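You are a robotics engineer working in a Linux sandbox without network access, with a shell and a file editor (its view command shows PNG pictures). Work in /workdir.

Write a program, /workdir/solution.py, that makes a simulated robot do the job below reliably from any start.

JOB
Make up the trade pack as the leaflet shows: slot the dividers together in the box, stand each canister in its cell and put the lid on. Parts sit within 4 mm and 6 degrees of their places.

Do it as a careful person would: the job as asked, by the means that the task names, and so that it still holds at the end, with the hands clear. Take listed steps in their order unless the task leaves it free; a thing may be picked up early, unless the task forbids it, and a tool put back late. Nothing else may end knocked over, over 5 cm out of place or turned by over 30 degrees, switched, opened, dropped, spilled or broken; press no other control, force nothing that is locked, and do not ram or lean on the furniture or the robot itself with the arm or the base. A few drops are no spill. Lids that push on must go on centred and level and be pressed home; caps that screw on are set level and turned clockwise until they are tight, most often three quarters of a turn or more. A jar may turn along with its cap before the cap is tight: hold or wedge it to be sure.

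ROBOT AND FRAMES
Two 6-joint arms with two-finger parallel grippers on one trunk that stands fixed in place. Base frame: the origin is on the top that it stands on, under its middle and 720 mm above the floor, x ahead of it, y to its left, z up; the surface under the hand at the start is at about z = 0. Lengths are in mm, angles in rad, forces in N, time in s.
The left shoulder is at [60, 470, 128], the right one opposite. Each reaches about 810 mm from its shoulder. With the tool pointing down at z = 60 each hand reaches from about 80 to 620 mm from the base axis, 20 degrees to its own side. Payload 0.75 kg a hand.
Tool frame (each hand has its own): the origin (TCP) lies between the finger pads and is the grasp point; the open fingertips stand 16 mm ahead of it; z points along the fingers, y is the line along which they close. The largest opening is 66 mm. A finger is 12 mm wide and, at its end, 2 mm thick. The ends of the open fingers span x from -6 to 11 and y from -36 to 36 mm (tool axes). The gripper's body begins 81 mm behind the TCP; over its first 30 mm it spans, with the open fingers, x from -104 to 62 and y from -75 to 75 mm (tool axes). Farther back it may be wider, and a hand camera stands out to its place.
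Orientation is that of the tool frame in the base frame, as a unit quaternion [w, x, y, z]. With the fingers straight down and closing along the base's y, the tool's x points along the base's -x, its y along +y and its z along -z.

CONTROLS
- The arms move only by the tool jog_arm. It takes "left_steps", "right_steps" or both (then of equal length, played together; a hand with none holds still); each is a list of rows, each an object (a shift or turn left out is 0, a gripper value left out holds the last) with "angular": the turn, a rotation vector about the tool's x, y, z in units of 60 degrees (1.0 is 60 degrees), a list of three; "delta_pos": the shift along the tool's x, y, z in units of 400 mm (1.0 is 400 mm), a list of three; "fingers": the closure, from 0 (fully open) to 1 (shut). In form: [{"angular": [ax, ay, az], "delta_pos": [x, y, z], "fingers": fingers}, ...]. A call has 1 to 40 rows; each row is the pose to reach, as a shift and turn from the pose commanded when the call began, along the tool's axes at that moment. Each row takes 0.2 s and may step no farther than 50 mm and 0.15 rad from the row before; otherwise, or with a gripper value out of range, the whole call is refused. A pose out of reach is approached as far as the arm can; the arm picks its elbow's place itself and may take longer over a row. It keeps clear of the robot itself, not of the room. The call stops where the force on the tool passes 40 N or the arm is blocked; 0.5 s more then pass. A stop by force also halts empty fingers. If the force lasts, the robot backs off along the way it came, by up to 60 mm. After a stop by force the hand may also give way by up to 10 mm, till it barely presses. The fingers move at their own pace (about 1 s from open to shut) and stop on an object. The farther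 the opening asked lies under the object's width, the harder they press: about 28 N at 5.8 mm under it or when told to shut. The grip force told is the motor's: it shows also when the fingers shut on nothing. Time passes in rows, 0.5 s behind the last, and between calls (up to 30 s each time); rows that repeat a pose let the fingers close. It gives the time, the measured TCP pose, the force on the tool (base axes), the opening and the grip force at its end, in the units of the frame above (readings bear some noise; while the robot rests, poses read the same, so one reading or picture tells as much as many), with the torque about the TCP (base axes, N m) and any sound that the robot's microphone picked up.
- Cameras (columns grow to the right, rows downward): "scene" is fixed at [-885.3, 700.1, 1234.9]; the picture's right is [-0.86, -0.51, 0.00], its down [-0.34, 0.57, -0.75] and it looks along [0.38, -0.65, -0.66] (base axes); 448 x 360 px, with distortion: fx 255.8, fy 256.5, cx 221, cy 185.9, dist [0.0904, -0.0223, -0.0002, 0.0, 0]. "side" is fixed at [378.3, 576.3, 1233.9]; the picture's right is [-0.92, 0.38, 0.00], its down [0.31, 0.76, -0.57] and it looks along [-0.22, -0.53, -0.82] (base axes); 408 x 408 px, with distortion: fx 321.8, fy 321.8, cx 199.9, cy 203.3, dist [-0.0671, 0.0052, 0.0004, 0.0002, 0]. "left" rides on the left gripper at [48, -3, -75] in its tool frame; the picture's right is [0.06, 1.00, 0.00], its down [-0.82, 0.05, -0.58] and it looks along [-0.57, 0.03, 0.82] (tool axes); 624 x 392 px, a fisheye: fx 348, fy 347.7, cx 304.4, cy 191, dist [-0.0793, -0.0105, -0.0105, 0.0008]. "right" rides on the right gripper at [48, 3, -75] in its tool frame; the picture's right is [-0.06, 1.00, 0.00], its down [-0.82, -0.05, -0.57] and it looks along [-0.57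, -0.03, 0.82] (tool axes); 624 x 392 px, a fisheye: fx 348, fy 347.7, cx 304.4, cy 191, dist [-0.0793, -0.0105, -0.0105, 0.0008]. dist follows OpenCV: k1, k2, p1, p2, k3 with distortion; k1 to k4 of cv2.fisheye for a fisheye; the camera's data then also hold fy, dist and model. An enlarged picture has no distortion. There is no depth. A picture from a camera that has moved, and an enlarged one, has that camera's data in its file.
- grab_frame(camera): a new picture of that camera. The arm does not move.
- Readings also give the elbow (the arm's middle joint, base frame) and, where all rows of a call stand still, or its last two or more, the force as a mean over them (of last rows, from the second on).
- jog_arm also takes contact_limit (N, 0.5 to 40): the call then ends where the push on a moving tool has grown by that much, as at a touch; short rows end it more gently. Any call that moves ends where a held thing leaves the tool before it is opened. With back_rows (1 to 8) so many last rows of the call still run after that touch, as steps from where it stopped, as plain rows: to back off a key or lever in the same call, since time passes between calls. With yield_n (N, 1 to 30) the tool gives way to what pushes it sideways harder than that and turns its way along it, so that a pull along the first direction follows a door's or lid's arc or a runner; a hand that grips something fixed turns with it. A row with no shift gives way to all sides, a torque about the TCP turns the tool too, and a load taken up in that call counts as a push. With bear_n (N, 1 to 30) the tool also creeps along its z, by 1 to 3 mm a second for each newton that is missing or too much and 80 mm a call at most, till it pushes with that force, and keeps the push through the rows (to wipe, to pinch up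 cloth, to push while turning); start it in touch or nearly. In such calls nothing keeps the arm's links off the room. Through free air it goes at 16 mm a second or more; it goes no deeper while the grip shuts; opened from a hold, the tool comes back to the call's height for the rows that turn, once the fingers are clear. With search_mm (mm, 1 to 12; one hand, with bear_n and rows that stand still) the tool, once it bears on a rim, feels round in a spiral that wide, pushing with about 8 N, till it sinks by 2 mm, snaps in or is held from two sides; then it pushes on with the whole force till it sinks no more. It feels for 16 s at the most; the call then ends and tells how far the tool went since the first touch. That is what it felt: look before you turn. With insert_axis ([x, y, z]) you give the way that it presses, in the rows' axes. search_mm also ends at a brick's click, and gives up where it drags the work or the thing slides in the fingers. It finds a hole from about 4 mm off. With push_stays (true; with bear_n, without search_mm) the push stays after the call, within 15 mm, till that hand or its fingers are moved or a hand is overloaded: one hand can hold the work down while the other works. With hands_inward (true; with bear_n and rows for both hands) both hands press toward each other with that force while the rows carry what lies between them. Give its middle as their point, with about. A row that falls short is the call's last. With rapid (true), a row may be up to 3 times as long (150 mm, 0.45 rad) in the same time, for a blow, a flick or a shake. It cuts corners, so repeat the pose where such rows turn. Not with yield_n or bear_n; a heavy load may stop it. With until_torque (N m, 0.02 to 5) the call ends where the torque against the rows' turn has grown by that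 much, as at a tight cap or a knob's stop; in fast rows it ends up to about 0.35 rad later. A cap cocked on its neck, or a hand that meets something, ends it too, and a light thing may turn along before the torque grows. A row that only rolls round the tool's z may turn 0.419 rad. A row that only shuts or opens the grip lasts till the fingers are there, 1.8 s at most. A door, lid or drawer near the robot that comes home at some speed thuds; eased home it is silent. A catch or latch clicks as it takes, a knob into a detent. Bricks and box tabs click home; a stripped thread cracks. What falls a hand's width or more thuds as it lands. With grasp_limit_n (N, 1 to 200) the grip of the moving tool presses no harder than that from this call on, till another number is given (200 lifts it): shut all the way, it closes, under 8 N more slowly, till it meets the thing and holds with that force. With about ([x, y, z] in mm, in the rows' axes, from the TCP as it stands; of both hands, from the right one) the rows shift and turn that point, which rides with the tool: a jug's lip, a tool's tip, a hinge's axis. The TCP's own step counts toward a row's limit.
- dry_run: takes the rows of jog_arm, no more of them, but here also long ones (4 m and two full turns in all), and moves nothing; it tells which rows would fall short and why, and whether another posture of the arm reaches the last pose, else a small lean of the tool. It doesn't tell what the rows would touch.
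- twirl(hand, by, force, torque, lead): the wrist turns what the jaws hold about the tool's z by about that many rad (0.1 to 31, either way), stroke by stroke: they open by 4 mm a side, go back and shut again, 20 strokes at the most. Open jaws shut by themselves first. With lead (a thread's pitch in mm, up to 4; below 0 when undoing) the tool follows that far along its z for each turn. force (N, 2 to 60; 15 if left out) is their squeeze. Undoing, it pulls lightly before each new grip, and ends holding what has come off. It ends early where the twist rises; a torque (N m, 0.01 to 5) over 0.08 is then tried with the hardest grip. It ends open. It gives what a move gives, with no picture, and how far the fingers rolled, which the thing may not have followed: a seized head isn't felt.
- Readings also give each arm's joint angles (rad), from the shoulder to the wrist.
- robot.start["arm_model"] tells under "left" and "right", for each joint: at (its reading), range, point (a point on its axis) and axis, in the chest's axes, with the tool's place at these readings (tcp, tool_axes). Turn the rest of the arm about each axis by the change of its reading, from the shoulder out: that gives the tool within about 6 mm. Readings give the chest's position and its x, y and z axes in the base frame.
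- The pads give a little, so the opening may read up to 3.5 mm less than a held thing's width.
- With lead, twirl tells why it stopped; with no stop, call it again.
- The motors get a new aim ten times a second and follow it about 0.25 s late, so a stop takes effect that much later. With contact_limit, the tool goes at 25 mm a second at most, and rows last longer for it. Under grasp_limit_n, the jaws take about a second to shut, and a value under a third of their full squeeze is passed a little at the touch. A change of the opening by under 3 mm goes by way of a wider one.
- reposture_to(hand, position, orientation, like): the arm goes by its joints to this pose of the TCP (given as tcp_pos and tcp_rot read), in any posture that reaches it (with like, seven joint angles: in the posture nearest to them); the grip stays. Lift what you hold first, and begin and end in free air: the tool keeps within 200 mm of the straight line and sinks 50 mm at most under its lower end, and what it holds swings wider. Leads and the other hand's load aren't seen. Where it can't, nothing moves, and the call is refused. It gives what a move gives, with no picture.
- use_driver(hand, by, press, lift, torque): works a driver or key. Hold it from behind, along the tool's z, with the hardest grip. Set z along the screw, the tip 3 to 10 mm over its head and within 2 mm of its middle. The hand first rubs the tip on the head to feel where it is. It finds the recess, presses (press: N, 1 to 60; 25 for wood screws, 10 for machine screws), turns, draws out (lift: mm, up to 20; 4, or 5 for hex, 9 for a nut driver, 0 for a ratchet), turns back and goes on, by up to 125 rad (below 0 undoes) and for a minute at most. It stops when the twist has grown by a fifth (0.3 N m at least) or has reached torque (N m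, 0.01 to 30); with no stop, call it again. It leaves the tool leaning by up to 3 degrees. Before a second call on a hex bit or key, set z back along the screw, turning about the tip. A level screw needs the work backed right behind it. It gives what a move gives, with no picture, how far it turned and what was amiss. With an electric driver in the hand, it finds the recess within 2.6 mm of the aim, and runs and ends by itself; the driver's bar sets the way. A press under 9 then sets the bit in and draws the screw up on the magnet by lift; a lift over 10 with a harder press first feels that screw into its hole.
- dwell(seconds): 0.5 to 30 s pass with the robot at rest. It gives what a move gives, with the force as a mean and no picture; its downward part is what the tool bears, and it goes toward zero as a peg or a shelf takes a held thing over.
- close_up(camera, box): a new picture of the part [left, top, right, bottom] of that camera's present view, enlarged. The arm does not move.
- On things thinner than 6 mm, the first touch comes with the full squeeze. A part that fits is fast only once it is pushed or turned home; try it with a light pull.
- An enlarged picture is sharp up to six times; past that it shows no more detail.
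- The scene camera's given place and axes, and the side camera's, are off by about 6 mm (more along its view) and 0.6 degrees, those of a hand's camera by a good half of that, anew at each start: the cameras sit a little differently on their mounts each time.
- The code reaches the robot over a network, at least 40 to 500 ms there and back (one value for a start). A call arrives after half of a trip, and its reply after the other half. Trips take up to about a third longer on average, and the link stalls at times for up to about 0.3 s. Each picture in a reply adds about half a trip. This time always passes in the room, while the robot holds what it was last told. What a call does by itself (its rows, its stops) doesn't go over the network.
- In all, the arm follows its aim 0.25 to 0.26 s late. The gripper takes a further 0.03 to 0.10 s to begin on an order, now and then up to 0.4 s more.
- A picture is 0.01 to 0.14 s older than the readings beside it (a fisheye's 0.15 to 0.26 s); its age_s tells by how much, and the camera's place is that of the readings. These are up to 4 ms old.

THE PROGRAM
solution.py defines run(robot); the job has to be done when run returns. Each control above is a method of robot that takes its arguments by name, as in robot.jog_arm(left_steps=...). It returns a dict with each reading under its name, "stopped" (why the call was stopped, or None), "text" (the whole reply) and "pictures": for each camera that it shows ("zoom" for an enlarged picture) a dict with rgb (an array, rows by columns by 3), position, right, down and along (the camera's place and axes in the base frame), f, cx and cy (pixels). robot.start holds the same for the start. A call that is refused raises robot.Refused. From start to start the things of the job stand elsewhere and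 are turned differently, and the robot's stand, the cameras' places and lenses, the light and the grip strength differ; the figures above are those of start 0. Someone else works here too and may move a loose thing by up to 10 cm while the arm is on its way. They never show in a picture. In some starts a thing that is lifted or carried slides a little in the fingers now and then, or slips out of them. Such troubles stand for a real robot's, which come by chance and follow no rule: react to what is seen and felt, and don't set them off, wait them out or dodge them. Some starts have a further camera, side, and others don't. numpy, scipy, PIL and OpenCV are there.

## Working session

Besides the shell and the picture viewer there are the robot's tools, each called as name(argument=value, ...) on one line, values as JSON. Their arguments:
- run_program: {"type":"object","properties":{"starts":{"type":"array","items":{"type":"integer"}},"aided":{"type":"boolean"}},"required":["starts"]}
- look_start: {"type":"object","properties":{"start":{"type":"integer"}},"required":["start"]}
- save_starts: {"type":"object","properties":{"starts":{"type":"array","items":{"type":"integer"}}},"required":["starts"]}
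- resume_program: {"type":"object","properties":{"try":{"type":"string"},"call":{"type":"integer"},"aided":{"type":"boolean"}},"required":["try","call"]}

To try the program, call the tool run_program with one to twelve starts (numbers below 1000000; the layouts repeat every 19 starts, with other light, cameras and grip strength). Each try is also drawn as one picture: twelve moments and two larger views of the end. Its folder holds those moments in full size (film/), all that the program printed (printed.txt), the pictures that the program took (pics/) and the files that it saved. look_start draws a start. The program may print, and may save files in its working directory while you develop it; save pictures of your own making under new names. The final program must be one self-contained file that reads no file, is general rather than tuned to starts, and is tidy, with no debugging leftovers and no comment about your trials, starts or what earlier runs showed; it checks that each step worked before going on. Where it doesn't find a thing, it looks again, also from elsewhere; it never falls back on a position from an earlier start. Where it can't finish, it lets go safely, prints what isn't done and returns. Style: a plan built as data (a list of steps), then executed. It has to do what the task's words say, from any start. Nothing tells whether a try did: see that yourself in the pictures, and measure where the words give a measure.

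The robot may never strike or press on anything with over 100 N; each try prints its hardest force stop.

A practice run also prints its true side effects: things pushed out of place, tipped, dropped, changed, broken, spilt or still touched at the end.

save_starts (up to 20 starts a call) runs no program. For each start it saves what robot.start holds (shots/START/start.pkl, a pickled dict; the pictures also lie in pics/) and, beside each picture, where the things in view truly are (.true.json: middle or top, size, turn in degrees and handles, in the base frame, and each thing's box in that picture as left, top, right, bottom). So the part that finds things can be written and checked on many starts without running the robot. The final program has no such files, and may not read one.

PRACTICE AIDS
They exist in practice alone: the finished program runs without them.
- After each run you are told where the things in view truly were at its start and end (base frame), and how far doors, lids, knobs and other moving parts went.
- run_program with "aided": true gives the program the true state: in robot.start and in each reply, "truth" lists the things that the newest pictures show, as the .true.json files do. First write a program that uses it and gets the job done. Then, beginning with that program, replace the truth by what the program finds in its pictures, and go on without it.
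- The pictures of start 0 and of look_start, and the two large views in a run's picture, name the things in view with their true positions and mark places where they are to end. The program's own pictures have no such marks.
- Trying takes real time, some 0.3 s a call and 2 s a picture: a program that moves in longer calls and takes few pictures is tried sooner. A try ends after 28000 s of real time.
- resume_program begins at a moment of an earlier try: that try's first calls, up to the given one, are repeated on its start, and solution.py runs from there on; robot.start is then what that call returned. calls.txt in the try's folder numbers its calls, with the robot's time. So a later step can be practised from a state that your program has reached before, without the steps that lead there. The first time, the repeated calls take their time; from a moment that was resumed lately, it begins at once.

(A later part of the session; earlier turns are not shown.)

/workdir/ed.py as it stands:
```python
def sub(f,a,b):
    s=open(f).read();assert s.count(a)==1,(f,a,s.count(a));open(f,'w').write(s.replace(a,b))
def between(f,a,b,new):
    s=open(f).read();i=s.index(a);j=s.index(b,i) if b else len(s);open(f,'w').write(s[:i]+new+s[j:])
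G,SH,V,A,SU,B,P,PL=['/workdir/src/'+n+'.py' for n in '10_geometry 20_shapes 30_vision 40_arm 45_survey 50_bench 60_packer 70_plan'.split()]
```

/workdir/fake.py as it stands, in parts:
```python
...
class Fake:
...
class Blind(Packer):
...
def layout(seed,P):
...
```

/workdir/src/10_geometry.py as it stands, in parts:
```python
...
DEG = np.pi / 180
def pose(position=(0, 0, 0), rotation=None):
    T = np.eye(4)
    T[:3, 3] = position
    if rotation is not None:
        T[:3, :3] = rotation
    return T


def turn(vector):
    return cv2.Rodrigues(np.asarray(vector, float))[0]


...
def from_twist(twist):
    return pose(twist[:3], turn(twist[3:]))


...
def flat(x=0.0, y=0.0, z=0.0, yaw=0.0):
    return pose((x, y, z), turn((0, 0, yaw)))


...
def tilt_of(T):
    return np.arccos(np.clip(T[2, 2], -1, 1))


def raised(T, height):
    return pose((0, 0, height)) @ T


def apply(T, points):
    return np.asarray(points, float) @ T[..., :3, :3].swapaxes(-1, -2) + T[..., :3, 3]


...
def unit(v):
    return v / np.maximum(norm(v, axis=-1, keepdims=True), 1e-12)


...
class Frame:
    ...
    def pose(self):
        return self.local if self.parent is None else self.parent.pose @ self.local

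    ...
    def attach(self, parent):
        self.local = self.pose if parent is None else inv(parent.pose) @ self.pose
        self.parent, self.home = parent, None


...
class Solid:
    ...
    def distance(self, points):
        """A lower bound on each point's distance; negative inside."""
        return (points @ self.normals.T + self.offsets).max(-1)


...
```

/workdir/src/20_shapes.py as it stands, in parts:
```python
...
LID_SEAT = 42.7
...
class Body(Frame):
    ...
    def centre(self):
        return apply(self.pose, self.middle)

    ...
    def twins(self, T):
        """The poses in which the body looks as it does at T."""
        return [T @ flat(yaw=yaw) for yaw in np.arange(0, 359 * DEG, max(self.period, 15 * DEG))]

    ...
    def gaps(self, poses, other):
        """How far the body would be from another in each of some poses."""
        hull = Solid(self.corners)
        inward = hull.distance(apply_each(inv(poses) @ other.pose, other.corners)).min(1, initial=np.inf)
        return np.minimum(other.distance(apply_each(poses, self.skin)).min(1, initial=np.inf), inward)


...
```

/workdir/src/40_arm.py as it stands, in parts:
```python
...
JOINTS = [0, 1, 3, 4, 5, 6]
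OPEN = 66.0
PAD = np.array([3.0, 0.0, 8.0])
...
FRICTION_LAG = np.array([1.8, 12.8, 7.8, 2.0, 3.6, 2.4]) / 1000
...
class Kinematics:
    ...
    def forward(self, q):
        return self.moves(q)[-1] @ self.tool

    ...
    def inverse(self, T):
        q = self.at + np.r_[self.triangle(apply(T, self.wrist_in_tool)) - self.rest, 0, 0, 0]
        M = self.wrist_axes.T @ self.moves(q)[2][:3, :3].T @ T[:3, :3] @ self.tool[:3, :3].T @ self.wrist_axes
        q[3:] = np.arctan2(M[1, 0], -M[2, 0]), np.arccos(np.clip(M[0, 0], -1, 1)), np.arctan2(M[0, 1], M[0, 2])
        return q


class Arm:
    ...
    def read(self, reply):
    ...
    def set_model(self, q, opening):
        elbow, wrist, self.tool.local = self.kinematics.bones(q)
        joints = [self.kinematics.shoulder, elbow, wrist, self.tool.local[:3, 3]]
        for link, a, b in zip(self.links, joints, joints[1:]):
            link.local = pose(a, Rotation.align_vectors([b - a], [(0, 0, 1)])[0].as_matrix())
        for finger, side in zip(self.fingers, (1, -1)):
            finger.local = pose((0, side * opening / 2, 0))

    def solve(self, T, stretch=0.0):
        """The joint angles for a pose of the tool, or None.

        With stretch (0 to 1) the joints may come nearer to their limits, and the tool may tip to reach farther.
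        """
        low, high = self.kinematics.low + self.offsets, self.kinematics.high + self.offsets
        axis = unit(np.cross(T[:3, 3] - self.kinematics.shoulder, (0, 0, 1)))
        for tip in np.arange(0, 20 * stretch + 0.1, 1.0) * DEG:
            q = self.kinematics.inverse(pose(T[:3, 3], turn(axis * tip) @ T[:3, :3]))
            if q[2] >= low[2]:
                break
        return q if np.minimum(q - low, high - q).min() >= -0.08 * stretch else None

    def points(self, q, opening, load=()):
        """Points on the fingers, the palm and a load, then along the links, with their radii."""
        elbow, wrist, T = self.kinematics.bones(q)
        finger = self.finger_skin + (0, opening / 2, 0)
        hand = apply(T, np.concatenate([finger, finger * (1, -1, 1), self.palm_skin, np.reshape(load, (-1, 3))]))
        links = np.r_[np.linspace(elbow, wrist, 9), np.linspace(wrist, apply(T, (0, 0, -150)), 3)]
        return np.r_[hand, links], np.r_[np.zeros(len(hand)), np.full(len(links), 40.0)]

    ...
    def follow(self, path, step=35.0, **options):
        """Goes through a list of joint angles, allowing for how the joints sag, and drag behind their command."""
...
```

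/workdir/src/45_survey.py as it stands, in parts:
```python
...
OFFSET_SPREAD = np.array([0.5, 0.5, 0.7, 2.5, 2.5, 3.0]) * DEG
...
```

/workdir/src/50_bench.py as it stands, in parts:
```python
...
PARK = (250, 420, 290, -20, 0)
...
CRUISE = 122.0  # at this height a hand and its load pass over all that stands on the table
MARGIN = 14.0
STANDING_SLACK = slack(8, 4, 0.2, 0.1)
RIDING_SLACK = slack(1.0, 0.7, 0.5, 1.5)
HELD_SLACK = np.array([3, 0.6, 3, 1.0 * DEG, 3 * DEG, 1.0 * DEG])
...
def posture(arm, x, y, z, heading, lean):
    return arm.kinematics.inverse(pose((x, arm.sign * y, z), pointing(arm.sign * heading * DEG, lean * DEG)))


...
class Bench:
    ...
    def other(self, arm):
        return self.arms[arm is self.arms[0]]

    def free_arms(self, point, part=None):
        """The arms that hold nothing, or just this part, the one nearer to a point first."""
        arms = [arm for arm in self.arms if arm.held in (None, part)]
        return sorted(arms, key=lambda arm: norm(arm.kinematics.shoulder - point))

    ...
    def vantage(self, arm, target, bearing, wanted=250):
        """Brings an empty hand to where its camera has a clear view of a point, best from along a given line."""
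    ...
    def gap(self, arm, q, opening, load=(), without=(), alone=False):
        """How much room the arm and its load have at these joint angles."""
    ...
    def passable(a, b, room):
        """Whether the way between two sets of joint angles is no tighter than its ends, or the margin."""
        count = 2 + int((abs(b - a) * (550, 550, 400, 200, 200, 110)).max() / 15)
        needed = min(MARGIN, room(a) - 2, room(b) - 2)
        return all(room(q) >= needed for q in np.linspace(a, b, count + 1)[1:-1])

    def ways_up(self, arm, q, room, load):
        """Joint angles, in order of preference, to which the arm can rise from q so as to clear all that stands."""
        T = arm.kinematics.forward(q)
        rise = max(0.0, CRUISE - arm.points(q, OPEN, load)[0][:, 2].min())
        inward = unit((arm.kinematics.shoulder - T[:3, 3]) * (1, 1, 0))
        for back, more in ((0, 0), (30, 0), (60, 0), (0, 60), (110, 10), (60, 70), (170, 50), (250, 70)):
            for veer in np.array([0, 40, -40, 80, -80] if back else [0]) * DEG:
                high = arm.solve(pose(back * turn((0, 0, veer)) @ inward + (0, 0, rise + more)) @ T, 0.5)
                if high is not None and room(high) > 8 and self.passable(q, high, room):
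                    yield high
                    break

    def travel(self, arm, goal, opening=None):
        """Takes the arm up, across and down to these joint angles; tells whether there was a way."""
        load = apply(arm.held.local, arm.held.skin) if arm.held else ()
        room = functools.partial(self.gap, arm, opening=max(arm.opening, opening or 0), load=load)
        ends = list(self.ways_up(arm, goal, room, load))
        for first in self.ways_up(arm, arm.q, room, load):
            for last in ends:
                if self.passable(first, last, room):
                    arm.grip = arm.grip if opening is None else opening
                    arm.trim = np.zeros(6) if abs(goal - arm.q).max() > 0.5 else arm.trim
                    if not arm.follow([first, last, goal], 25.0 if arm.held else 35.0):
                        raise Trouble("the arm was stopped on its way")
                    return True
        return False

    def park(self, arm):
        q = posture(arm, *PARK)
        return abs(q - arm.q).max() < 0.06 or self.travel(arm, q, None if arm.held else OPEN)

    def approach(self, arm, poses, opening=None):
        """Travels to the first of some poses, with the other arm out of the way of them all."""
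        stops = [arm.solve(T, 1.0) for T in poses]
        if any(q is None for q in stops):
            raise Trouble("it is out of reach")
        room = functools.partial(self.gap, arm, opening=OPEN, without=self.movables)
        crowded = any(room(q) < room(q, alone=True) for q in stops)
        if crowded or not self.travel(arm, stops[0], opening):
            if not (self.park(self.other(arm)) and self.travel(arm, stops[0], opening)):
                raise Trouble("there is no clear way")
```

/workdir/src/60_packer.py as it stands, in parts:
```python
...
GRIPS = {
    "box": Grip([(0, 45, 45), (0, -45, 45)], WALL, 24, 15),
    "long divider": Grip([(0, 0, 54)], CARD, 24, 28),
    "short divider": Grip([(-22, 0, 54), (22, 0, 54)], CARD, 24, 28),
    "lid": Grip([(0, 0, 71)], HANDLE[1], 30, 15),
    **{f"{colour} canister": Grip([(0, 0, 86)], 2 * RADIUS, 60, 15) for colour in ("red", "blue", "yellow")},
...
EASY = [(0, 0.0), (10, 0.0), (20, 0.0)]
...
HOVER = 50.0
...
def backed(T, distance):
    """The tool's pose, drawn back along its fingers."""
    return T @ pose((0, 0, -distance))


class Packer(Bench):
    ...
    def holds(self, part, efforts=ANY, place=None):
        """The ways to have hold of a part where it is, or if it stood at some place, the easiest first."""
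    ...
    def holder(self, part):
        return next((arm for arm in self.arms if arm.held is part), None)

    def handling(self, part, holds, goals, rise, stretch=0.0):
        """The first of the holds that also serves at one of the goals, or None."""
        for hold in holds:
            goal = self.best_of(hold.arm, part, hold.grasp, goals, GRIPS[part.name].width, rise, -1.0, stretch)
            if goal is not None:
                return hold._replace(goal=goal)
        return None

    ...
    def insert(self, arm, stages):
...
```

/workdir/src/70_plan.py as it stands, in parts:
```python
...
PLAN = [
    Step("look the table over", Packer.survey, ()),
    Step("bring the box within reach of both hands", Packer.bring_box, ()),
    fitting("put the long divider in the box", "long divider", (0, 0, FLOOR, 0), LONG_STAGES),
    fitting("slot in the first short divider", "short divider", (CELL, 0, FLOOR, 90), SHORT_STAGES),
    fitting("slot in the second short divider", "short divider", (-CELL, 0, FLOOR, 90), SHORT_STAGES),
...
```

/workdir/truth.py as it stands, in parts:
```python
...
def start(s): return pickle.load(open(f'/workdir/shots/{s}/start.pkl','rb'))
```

```bash
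cd /workdir && cp -r src v/src_016 && cat fake2.py && cat dev.py | head -60 && cat src/10_geometry.py
```

```text
# offline planner test with upsets: box moved while the long divider is held; one canister lying
from fake import *
for seed in map(int,sys.argv[1:]):
    R=Fake(start(seed%19));P=R.P=Blind(R);layout(seed,P);N=[];dev.note=lambda *a:N.append(a);t=time.time();rng=np.random.default_rng(seed)
    for a in P.arms: a.follow([posture(a,*PARK)])
    def free(b,T): return all(b.gaps(T[None],o)[0]>12 for o in P.scene+[a.foot for a in P.arms] if o not in b.family and not P.holder(o))
    c=P.canisters[seed%6]
    for _ in range(50):
        T=flat(*c.pose[:2,3]+rng.normal(0,20,2),0,rng.uniform(0,7))@c.stances[1]
        if free(c,T): c.local=T;break
    P.stand_up=lambda c:P.shift(c) or (_ for _ in ()).throw(Trouble('cannot stand up'))
    ins=P.insert
    def once(arm,stages):
        P.insert=ins;part=arm.held;P.approach(arm,[raised(P.box.pose@part.seats[P.box],76)@inv(part.local)])
        for _ in range(80):
            a=rng.uniform(0,7);T=pose(rng.uniform(60,100)*np.array([np.cos(a),np.sin(a),0]))@P.box.local
            if free(P.box,T): P.box.local=T;break
        raise Trouble('moved')
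    P.insert=once
    import io,contextlib
    with contextlib.redirect_stdout(io.StringIO()): left=list(itertools.dropwhile(P.carry_out,PLAN[1:]))
    print(seed,'FAIL '+left[0].words if left else 'ok',{str(n[1]) for n in N if n[0]=='TROUBLE'}-{'moved'} or '',f'{time.time()-t:.0f}s',P.box.pose[:2,3].round(),' '.join(f'{n[1][:2]}{n[2][0].upper()}{round(n[5]) or ""}' for n in N if n[0]=='== pick'),flush=True)
import glob,pickle,sys,time
for f in sorted(glob.glob('/workdir/src/[0-8]*.py')): exec(compile(open(f).read(),f,'exec'))
note=print
def record(*a): pass
def overlay(*a): pass
def snapshot(*a): pass
def call_number(): return 0
from truth import *
from mont import mont
np.set_printoptions(precision=2,suppress=True,linewidth=200)
def cam_pose(p): return pose(p['position'],Rotation.from_matrix(np.array([p['right'],p['down'],p['along']]).T).as_matrix())
def true_bodies(T):
    B=[]
    for t in T:
        n=t['name']
        b={'trade box':make_box,'trade box lid':make_lid,'divider rack':make_rack,'leaflet':make_leaflet,'long divider':lambda:make_divider(LONG),'short divider':lambda:make_divider(SHORT)}.get(n,lambda:Canister(n.split()[0]))()
        b.local=flat(*t['centre'][:2],t['foot_top_z'][0],t['yaw']*DEG);b.mid=np.array(t['centre']);B.append(b)
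    return B
def draw(view,bodies,scene,k=2):
    im=cv2.resize(view.rgb[...,::-1].clip(0,255).astype(np.uint8),None,fx=k,fy=k,interpolation=cv2.INTER_CUBIC)
    for b in bodies:
        o=Outline(view,b,scene,4)
        if not o.count: continue
        pl,w=o.match(np.zeros(o.count),1.)
        for p,ww,bd in zip(o.pixels,w,o.border):
            cv2.circle(im,tuple(np.round(((p+.5)*k-.5)*16).astype(int)),20,((0,255,0) if bd else (255,255,0)) if ww>.12 else (255,0,255),-1,cv2.LINE_AA,4)
    return im
def rectify(view,T,xr,yr,s=6):
    xs=np.arange(xr[0],xr[1],1/s);ys=np.arange(yr[1],yr[0],-1/s)
    P=np.stack([*np.meshgrid(xs,ys),np.zeros((len(ys),len(xs)))],-1)
    im=View.sample(view.rgb,view.project(apply(T,P)))[...,::-1].clip(0,255).astype(np.uint8).copy()
    for x in range(int(np.ceil(xr[0]/5))*5,int(xr[1]),5):
        for y in range(int(np.ceil(yr[0]/5))*5,int(yr[1]),5):
            u,v=round((x-xr[0])*s),round((yr[1]-y)*s);cv2.circle(im,(u,v),1 if x%10==0 and y%10==0 else 0,(0,0,255),-1)
            if x%10==0 and y==0: cv2.putText(im,str(x),(u,v),0,.35,(0,255,255))
            if y%10==0 and x==0: cv2.putText(im,str(y),(u,v),0,.35,(0,255,255))
    return im
def load_pic(path):
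    import json
    p=json.load(open(path+'.json'));p['rgb']=cv2.imread(path+'.png')[...,::-1].copy();return p
def load(path):
    log=pickle.load(open(path+'/log.pkl','rb'))
    for _,_,r in log:
        for p in r.get('pictures',{}).values():
            if isinstance(p['rgb'],bytes): p['rgb']=cv2.imdecode(np.frombuffer(p['rgb'],np.uint8),1)[...,::-1].copy()
    return log
class Stub:
    class Refused(Exception): pass
    def __init__(s,st): s.start=st

def survey_views(L):
    """replays a probe log: arms, and views with .arm/.angles"""
    arms={s:Arm(Stub(L[0][2]),s) for s in ('left','right')};V=[];mast=make_mast()
    for m,kw,r in L:
        if 'left_tcp_pos' in r:
            for a in arms.values(): a.read(r)
        if m=='grab_frame':
            a=arms[kw['camera']];p=r['pictures'][a.side];V.append((a,p,{k:(b.q,b.opening) for k,b in arms.items()}))
    for a in arms.values():
        P=[p for b,p,_ in V if b is a];a.gains=np.median([g for p in P if (g:=white_balance(p['rgb'])) is not None],0)
"""Makes up the trade pack: dividers slotted together in the box, a canister in each cell, and the lid on.

The hands' cameras look the table over, and models of the things are fitted to the edges in their pictures.
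One hand then takes each part to the box and lowers it by stages while the other watches from the side.
Every grasp and every placing is checked; after a setback the robot looks again and repeats the step.
The plan itself is at the end of the file.
"""

import functools
import itertools
from collections import namedtuple

import cv2
import numpy as np
from numpy.linalg import inv, norm
from scipy.optimize import least_squares
from scipy.spatial import ConvexHull
from scipy.spatial.distance import cdist
from scipy.spatial.transform import Rotation


# ---------------------------------------------------------------- poses (4 x 4, mm)

DEG = np.pi / 180


def pose(position=(0, 0, 0), rotation=None):
    T = np.eye(4)
    T[:3, 3] = position
    if rotation is not None:
        T[:3, :3] = rotation
    return T


def turn(vector):
    return cv2.Rodrigues(np.asarray(vector, float))[0]


def turn_vector(R):
    return Rotation.from_matrix(R).as_rotvec()


def from_twist(twist):
    return pose(twist[:3], turn(twist[3:]))


def to_twist(T):
    return np.r_[T[:3, 3], turn_vector(T[:3, :3])]


def flat(x=0.0, y=0.0, z=0.0, yaw=0.0):
    return pose((x, y, z), turn((0, 0, yaw)))


def flats(places):
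    """Poses on the table for rows of x, y and yaw."""
    poses = np.tile(np.eye(4), (len(places), 1, 1))
    poses[:, :3, :3] = Rotation.from_rotvec(np.outer(places[:, 2], (0, 0, 1))).as_matrix()
    poses[:, :2, 3] = places[:, :2]
    return poses


def yaw_of(T):
    return np.arctan2(T[1, 0], T[0, 0])


def tilt_of(T):
    return np.arccos(np.clip(T[2, 2], -1, 1))


def raised(T, height):
    return pose((0, 0, height)) @ T


def apply(T, points):
    return np.asarray(points, float) @ T[..., :3, :3].swapaxes(-1, -2) + T[..., :3, 3]


def apply_each(poses, points):
    return points @ poses[:, :3, :3].swapaxes(1, 2) + poses[:, None, :3, 3]


def between(A, B, share):
    return A @ from_twist(to_twist(inv(A) @ B) * share)


def wrap(angle, period=2 * np.pi):
    return (angle + period / 2) % period - period / 2


def unit(v):
    return v / np.maximum(norm(v, axis=-1, keepdims=True), 1e-12)


def ramp(x, zero, one):
    return np.clip((x - zero) / (one - zero), 0, 1)


def grid(*axes):
    return np.stack(np.meshgrid(*axes, indexing="ij"), -1).reshape(-1, len(axes)).astype(float)


def pointing(heading, lean=0.0):
    """Tool axes with the fingers down, the camera facing heading, and the fingers leant that way."""
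    return turn((0, 0, heading)) @ turn((0, -lean, 0)) @ np.diag([-1.0, 1.0, -1.0])


class Frame:
    """A pose that rides on another one, or on the table if it has no parent. If it has a home, it stays near that."""

    def __init__(self, local=None, parent=None):
        self.local = np.eye(4) if local is None else local
        self.parent, self.home = parent, None

    @property
    def pose(self):
        return self.local if self.parent is None else self.parent.pose @ self.local

    @property
    def pose_at_home(self):
        return self.pose if self.home is None else self.parent.pose @ self.home

    def chain(self):
        return [self] + (self.parent.chain() if self.parent else [])

    def attach(self, parent):
        self.local = self.pose if parent is None else inv(parent.pose) @ self.pose
        self.parent, self.home = parent, None


def restore(poses):
    for frame, local in poses.items():
        frame.local = local


class Solid:
    """The convex hull of some corners."""

    def __init__(self, corners):
        self.corners = np.asarray(corners, float)
        planes = np.unique(ConvexHull(self.corners).equations.round(5), axis=0)
        self.normals, self.offsets = planes[:, :3], planes[:, 3]

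    def depth(self, origin, rays, grow=0.0):
        """How far along each ray the solid begins; infinite for a miss."""
        height = self.normals @ origin + self.offsets - grow
        rate = rays @ self.normals.T
        rate[np.abs(rate) < 1e-9] = 1e-9
        t = -height / rate
        enter = np.where(rate < 0, t, 0).max(1)
        leave = np.where(rate > 0, t, np.inf).min(1)
        return np.where(enter < leave, enter, np.inf)

    def distance(self, points):
        """A lower bound on each point's distance; negative inside."""
        return (points @ self.normals.T + self.offsets).max(-1)


def block(x, y, z):
    return Solid(grid(x, y, z))


def circle(radius, z, count):
    a = np.arange(count) * 2 * np.pi / count
    return np.c_[radius * np.cos(a), radius * np.sin(a), np.full(count, z)]


def drum(radius, bottom, top, sides=16):
    return Solid(np.r_[circle(radius, bottom, sides), circle(radius, top, sides)])
```

```bash
cd /workdir && ls runs/016_start318/pics | tail -8 && cat runs/016_start318/pics/$(ls runs/016_start318/pics | grep json | tail -3 | head -1) | head -40; cat > t318.py <<'E'
from fake import *
R=Fake(start(14));P=R.P=Blind(R);layout(14,P);dev.note=lambda *a:None
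for a in P.arms: a.follow([posture(a,*PARK)])
for st in PLAN[1:-2]: st.action(P,*st.details)
print('wall',P.fixtures[-1].corners[:,0].min()+55, P.lid.pose[:3,3])
for dw in (0,-5,-10,-15,-20,5,10):
  P.fixtures[-1].local=flat(dw)
  goals=P.lid.twins(P.box.pose@flat(0,0,LID_SEAT))
  how=P.handling(P.lid,P.holds(P.lid,EASY),goals,70) or next(P.holds(P.lid))
  arm=how.arm;q=arm.solve(backed(how.start@how.grasp,HOVER),1.0)
  room=functools.partial(P.gap,arm,opening=OPEN)
  t=time.time();[room(q) for _ in range(100)];dt=(time.time()-t)*10
  rng=np.random.default_rng(0)
  print(dw,180-tilt_of(how.grasp)/DEG,arm.kinematics.forward(q)[:3,3],q,room(q),f'{dt:.1f}ms',[len(list(P.ways_up(arm,q+rng.normal(0,s,6),room,()))) for s in (0,.01,.01,.01,.01,.01,.01)])
E
OMP_NUM_THREADS=1 OPENBLAS_NUM_THREADS=1 python3 t318.py
```

```text
350_right.json
350_right.png
352_right.json
352_right.png
357_left.json
357_left.png
361_left.json
361_left.png
{"position": [596.3, -233.5, 186.3], "right": [0.981, 0.1655, 0.1012], "down": [0.0401, -0.6836, 0.7288], "along": [0.1898, -0.7109, -0.6772], "f": 348.0, "cx": 304.4, "cy": 191.0, "fy": 347.7, "dist": [-0.0793, -0.0105, -0.0105, 0.0008], "model": "fisheye", "age_s": 0.237}wall 731.0526985425417 [ 612. -305.    0.]
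0 30.0 [ 604.26 -279.75  122.72] [ 0.51  0.93  0.52 -0.53  1.71  1.74] 13.033940384834949 2.0ms [5, 3, 5, 5, 6, 4, 0]
-5 40.0 [ 601.75 -271.54  117.35] [ 0.57  0.99  0.49 -0.7   1.74  1.79] 22.79469711027673 1.5ms [6, 7, 0, 7, 7, 5, 5]
-10 40.0 [ 601.75 -271.54  117.35] [ 0.57  0.99  0.49 -0.7   1.74  1.79] 22.79469711027673 1.5ms [4, 5, 0, 6, 3, 4, 4]
-15 40.0 [ 601.75 -271.54  117.35] [ 0.57  0.99  0.49 -0.7   1.74  1.79] 22.79469711027673 1.5ms [2, 3, 0, 5, 2, 1, 4]
-20 40.0 [ 601.75 -271.54  117.35] [ 0.57  0.99  0.49 -0.7   1.74  1.79] 22.79469711027673 1.5ms [1, 3, 0, 3, 0, 1, 2]
5 30.0 [ 604.26 -279.75  122.72] [ 0.51  0.93  0.52 -0.53  1.71  1.74] 13.033940384834949 1.4ms [7, 7, 7, 7, 7, 7, 7]
10 15.0 [ 608.44 -293.4   127.79] [ 0.4   0.92  0.45 -0.27  1.74  1.63] 7.477767666113948 1.3ms [6, 0, 6, 0, 6, 6, 0]
```

```bash
cd /workdir && cat > fake3.py <<'E'
# offline planner test: noisy arm, joint offsets, one thing shoved unseen while a hand is on its way to it
from fake import *
import io,contextlib,types
class Noisy(Fake):
    def jog_arm(s,**kw):
        h='left' if 'left_steps' in kw else 'right';a=[a for a in s.P.arms if a.side==h][0];C0=s.C[h];P=s.P
        for row in kw[h+'_steps']:
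            T=C0@from_twist(np.r_[np.array(row['delta_pos'])*400,np.array(row['angular'])*60*DEG]);qc=s.K[h].inverse(T)
            rng_=np.array(s.start['arm_model'][h]['range'])[JOINTS];s.over=max(s.over,(qc-rng_[:,1]).max(),(rng_[:,0]-qc).max())
            for b,L in P.true.items():
                pts,r=a.points(qc+a.lag-FRICTION_LAG*a.drag+a.offsets,a.opening,apply(a.held.local,a.held.skin) if a.held else ())
                old,b.local=b.local,L;g=min((f.distance(pts)-r).min() for f in b.family);b.local=old
                s.blind[P.phase]=min(s.blind.get(P.phase,99),g)
        r=super().jog_arm(**kw);far=min(1,norm((inv(C0)@s.C[h])[:3,3])/150)
        q=np.array(r[h+'_joint angles'])[JOINTS]+s.rng.normal(0,1,6)*(.0005+far*np.array([.003,.006,.008,.006,.008,.006]));T=s.K[h].forward(q);x=Rotation.from_matrix(T[:3,:3]).as_quat()
        if kw[h+'_steps'][-1]['fingers']>.99:
            r[h+'_grip_width']=GRIPS[(a.held or min([b for b in P.things if b.name!='rack'],key=lambda b:b.distance(apply(s.K[h].forward(q+a.offsets),PAD)))).name].width
        r.update({h+'_tcp_pos':T[:3,3],h+'_tcp_rot':x[[3,0,1,2]],h+'_joint angles':np.insert(q,2,0)});return r
class Seer(Blind):
    def look(s,*a): return types.SimpleNamespace(attach=lambda p:None)
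    def locate(s,v,bodies,*a,**k):
        if any(b.carrier in s.true for b in bodies): s.phase='after';return False
        return super().locate(v,bodies)
    def approach(s,arm,poses,opening=None):
        s.count-=1
        if s.count==0:
            b=min([b for b in s.things if b.parent is None],key=lambda b:norm((b.centre-poses[-1][:3,3])[:2]))
            for _ in range(80):
                a=s.rng.uniform(0,7);T=pose(s.rng.uniform(40,100)*np.array([np.cos(a),np.sin(a),0]))@b.local
                d=min(norm((T[:3,3]-x.kinematics.shoulder)[:2]) for x in s.arms)
                if 150<d<600 and T[0,3]>-60 and all(b.gaps(T[None],o)[0]>15 for o in s.scene+[x.foot for x in s.arms] if o not in b.family and not s.holder(o)):
                    s.true[b]=T;s.shoved=f'{b.name}{"*" if arm.held else ""}->{T[:2,3].round()}';break
        super().approach(arm,poses,opening)
def play(seed,count=None):
    R=Noisy(start(seed%19));P=R.P=Seer(R);layout(seed if seed%1000>=500 else seed%19,P);N=[];dev.note=lambda *a:N.append(a);t=time.time()
    rng=R.rng=P.rng=np.random.default_rng(seed);P.true={};P.count=count or rng.integers(1,23);P.shoved='';R.blind={};P.phase='before';R.over=-9
    def find(body,views,*a,**k):
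        if views and body in P.true: body.local=P.true.pop(body)
        return bool(views)
    dev.find=find
    P.fixtures[-1].local=flat(rng.uniform(-15,10))
    for a in P.arms: a.offsets=rng.normal(0,1,6)*OFFSET_SPREAD;a.read(R.start);a.follow([posture(a,*PARK)])
    with contextlib.redirect_stdout(io.StringIO()): left=list(itertools.dropwhile(P.carry_out,PLAN[1:]))
    tr=[str(n[1])[:22] for n in N if n[0]=='TROUBLE']
    print(seed,seed%19,'FAIL '+left[0].words if left else 'ok',{k:tr.count(k) for k in tr[bool(P.shoved):]} or '',P.shoved,{k:round(v) for k,v in R.blind.items() if v<3} or '',f'OVER {R.over:.3f}' if R.over>-.005 else '',f'{time.time()-t:.0f}s',flush=True)
    return P,N
if __name__=='__main__':
    for seed in map(int,sys.argv[1:]): play(seed)
E
export OMP_NUM_THREADS=1 OPENBLAS_NUM_THREADS=1; (timeout 550 python3 fake3.py $(seq 0 2 113) > f3a.txt 2>&1 & timeout 550 python3 fake3.py $(seq 1 2 113) > f3b.txt 2>&1; wait); cat f3a.txt f3b.txt | wc -l; cat f3a.txt f3b.txt | grep -E "FAIL|\{|OVER|Error" | sort -n
```

```text
43
0 0 ok {'it is not where it was': 1} blue canister->[ 502. -225.]   23s
4 4 ok {'it does not sit in its': 2, 'it, or the box, does n': 1} box*->[216.  56.]   28s
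5 5 ok {'it is not where it was': 1} blue canister->[  68. -131.]   23s
6 6 ok {'it does not sit in its': 1} box*->[254.   3.]   27s
8 8 ok  box*->[176.  29.] {'before': 0}  32s
10 10 ok {'it, or the box, does n': 1} box*->[297.  35.]   21s
12 12 ok {'it does not sit in its': 3, 'it, or the box, does n': 1} box*->[224.   5.]   24s
13 13 ok {'it does not sit in its': 2, 'it, or the box, does n': 1} box*->[288.  17.] {'before': 0}  28s
15 15 ok {'it is not where it was': 1} lid->[ 539. -235.]   23s
16 16 ok {'it does not sit in its': 2} box*->[185.  93.]   28s
20 1 ok {'it does not sit in its': 1} box*->[119.  77.]   26s
21 2 ok {'it does not sit in its': 1} rack->[249. 206.]   30s
22 3 ok {'it is not where it was': 1} blue canister->[ 264. -333.]   21s
24 5 ok {'it is not where it was': 1} yellow canister->[486. -99.]   21s
27 8 ok {'it does not sit in its': 1} blue canister->[287.  17.]   26s
31 12 ok {'it is not where it was': 1, 'it does not sit in its': 2} red canister->[ 312. -356.]   23s
32 13 ok  box*->[348.  12.] {'before': -10}  28s
33 14 ok {'it does not sit in its': 1} box*->[262. -50.]   27s
40 2 ok {'it is not where it was': 1} red canister->[ 108. -200.]   27s
43 5 ok  box*->[211.  79.] {'before': -1}  23s
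```

```bash
cd /workdir && cat > stuck.py <<'E'
# can the arm always get away from (and to) hover / lifted / vantage poses, given pose noise?
from fake import *
dev.note=lambda *a:None
tot={};bad={}
for seed in map(int,sys.argv[1:]):
    R=Fake(start(seed%19));P=R.P=Blind(R);layout(seed if seed>=500 else seed%19,P);rng=np.random.default_rng(seed);P.fixtures[-1].local=flat(rng.uniform(-15,10))
    def put(a,q,s=1): a.angles=q-a.offsets+s*rng.normal(0,1,6)*np.array([.004,.008,.01,.008,.012,.008]);a.set_model(a.q,a.opening)
    for a in P.arms:
        a.offsets=rng.normal(0,1,6)*OFFSET_SPREAD;put(a,posture(a,*PARK));a.follow=lambda path,*x,a=a,**k:put(a,path[-1]) or True
    def check(kind,ok,part,a):
        tot[kind]=tot.get(kind,0)+1
        if not ok: bad[kind]=bad.get(kind,0)+1;print(seed,kind,part.name,part.centre.round(),a.side,a.angles,round(P.gap(a,a.q,a.opening)),flush=True)
        return ok
    for part in [P.box,*P.parts]:
        for how in itertools.islice(P.holds(part),1):
            a=how.arm;q=a.solve(backed(how.start@how.grasp,HOVER),1.0);a.opening=OPEN
            for _ in range(2):
                put(a,posture(a,*PARK))
                if check('to hover',P.travel(a,q,OPEN),part,a): check('from hover',P.park(a),part,a)
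            T=raised(how.start@how.grasp,GRIPS[part.name].lift);q=a.solve(T,1.0);state=part.parent,part.local,part.home
            part.attach(a.tool);part.local=inv(how.grasp);a.held=part;a.opening=GRIPS[part.name].width
            for _ in range(2): put(a,q);check('lifted',P.park(a),part,a)
            part.attach(state[0]);part.local,part.home=state[1:];a.held=None;a.opening=OPEN;put(a,posture(a,*PARK))
        if part.parent is None and rng.random()<.4:
            a=P.free_arms(part.centre)[0]
            for b in (np.pi/4,-np.pi/4):
                check('to vantage',P.vantage(a,np.r_[part.centre[:2],40],b,390),part,a)
            check('from vantage',P.park(a),part,a);put(a,posture(a,*PARK))
print(tot,bad)
E
export OMP_NUM_THREADS=1 OPENBLAS_NUM_THREADS=1; time (timeout 560 python3 stuck.py $(seq 0 37) > s_a.txt 2>&1 & timeout 560 python3 stuck.py $(seq 500 537) > s_b.txt 2>&1; wait); tail -n 25 s_a.txt s_b.txt
```

```text
==> s_a.txt <==
11 from hover lid [ 511. -182.   42.] right [ 0.57  0.68  0.9  -0.04  1.6  -2.71] 16
14 from hover lid [ 612. -305.   42.] right [ 0.38  0.88  0.54 -0.25  1.67  1.76] 10

==> s_b.txt <==
real	9m20.020s
user	18m28.711s
sys	0m0.341s
```

```bash
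cd /workdir && cat > e9.py <<'E'
from ed import *
sub(A,'''    def solve(self, T, stretch=0.0):
        """The joint angles for a pose of the tool, or None.

        With stretch (0 to 1) the joints may come nearer to their limits, and the tool may tip to reach farther.
''','''    def solve(self, T, stretch=0.0, shortfall=0.0):
        """The joint angles for a pose of the tool, or None.

        With stretch (0 to 1) the joints may come nearer to their limits, and the tool may tip to reach farther.
        A joint that would pass its limit by no more than the shortfall stays at that limit.
''')
sub(A,'''        return q if np.minimum(q - low, high - q).min() >= -0.08 * stretch else None
''','''        allowed = np.clip(q, low - 0.08 * stretch, high + 0.08 * stretch)
        return allowed if abs(q - allowed).max() <= shortfall else None
''')
between(B,'''        T = arm.kinematics.forward(q)
        rise = max''','''        ends = list(''','''        def too_low(angles):
            return max(0.0, CRUISE - arm.points(angles, OPEN, load)[0][:, 2].min())

        T, rise = arm.kinematics.forward(q), too_low(q)
        inward = unit((arm.kinematics.shoulder - T[:3, 3]) * (1, 1, 0))
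        for back, more in ((0, 0), (30, 0), (60, 0), (0, 60), (110, 10), (60, 70), (170, 50), (250, 70)):
            for veer in np.array([0, 40, -40, 80, -80] if back else [0]) * DEG:
                high = arm.solve(pose(back * turn((0, 0, veer)) @ inward + (0, 0, rise + more)) @ T, 0.5, 0.15)
                if high is not None and too_low(high) < 3 and room(high) > 8 and self.passable(q, high, room):
                    yield high
                    break

    def travel(self, arm, goal, opening=None, squeeze=0.0):
        """Takes the arm up, across and down to these joint angles; tells whether there was a way.

        The way may be tighter than the margin by the squeeze.
        """
        def room(q):
            return self.gap(arm, q, max(arm.opening, opening or 0), load) + squeeze

        load = apply(arm.held.local, arm.held.skin) if arm.held else ()
''')
sub(B,'''        return abs(q - arm.q).max() < 0.06 or self.travel(arm, q, None if arm.held else OPEN)
''','''        return abs(q - arm.q).max() < 0.06 or any(self.travel(arm, q, None if arm.held else OPEN, s) for s in SQUEEZES)
''')
sub(B,'''            if not (self.park(self.other(arm)) and self.travel(arm, stops[0], opening)):
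''','''            if not (self.park(self.other(arm)) and any(self.travel(arm, stops[0], opening, s) for s in SQUEEZES)):
''')
sub(B,'''MARGIN = 14.0
''','''MARGIN = 14.0
SQUEEZES = (0.0, 5.0, 10.0)
''')
E
python3 e9.py && export OMP_NUM_THREADS=1 OPENBLAS_NUM_THREADS=1 && python3 t318.py
sed -i 's/^print(tot,bad)/    if seed%10==9: print(seed,tot,bad,flush=True)\nprint(tot,bad)/' stuck.py
nohup python3 stuck.py $(seq 0 56) > s_a.txt 2>&1 &
nohup python3 stuck.py $(seq 500 559) > s_b.txt 2>&1 &
```

```text
wall 731.0526985425417 [ 612. -305.    0.]
0 30.0 [ 604.26 -279.75  122.72] [ 0.51  0.93  0.52 -0.53  1.71  1.74] 13.033940384834949 2.2ms [5, 3, 5, 5, 6, 4, 0]
-5 40.0 [ 601.75 -271.54  117.35] [ 0.57  0.99  0.49 -0.7   1.74  1.79] 22.79469711027673 2.0ms [6, 7, 0, 7, 7, 5, 5]
-10 40.0 [ 601.75 -271.54  117.35] [ 0.57  0.99  0.49 -0.7   1.74  1.79] 22.79469711027673 2.0ms [4, 5, 0, 6, 3, 4, 4]
-15 40.0 [ 601.75 -271.54  117.35] [ 0.57  0.99  0.49 -0.7   1.74  1.79] 22.79469711027673 2.1ms [2, 3, 0, 5, 2, 1, 4]
-20 40.0 [ 601.75 -271.54  117.35] [ 0.57  0.99  0.49 -0.7   1.74  1.79] 22.79469711027673 2.3ms [1, 3, 0, 3, 0, 1, 2]
5 30.0 [ 604.26 -279.75  122.72] [ 0.51  0.93  0.52 -0.53  1.71  1.74] 13.033940384834949 2.1ms [7, 7, 7, 7, 7, 7, 7]
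10 15.0 [ 608.44 -293.4   127.79] [ 0.4   0.92  0.45 -0.27  1.74  1.63] 7.477767666113948 1.9ms [6, 0, 6, 0, 6, 6, 0]
```

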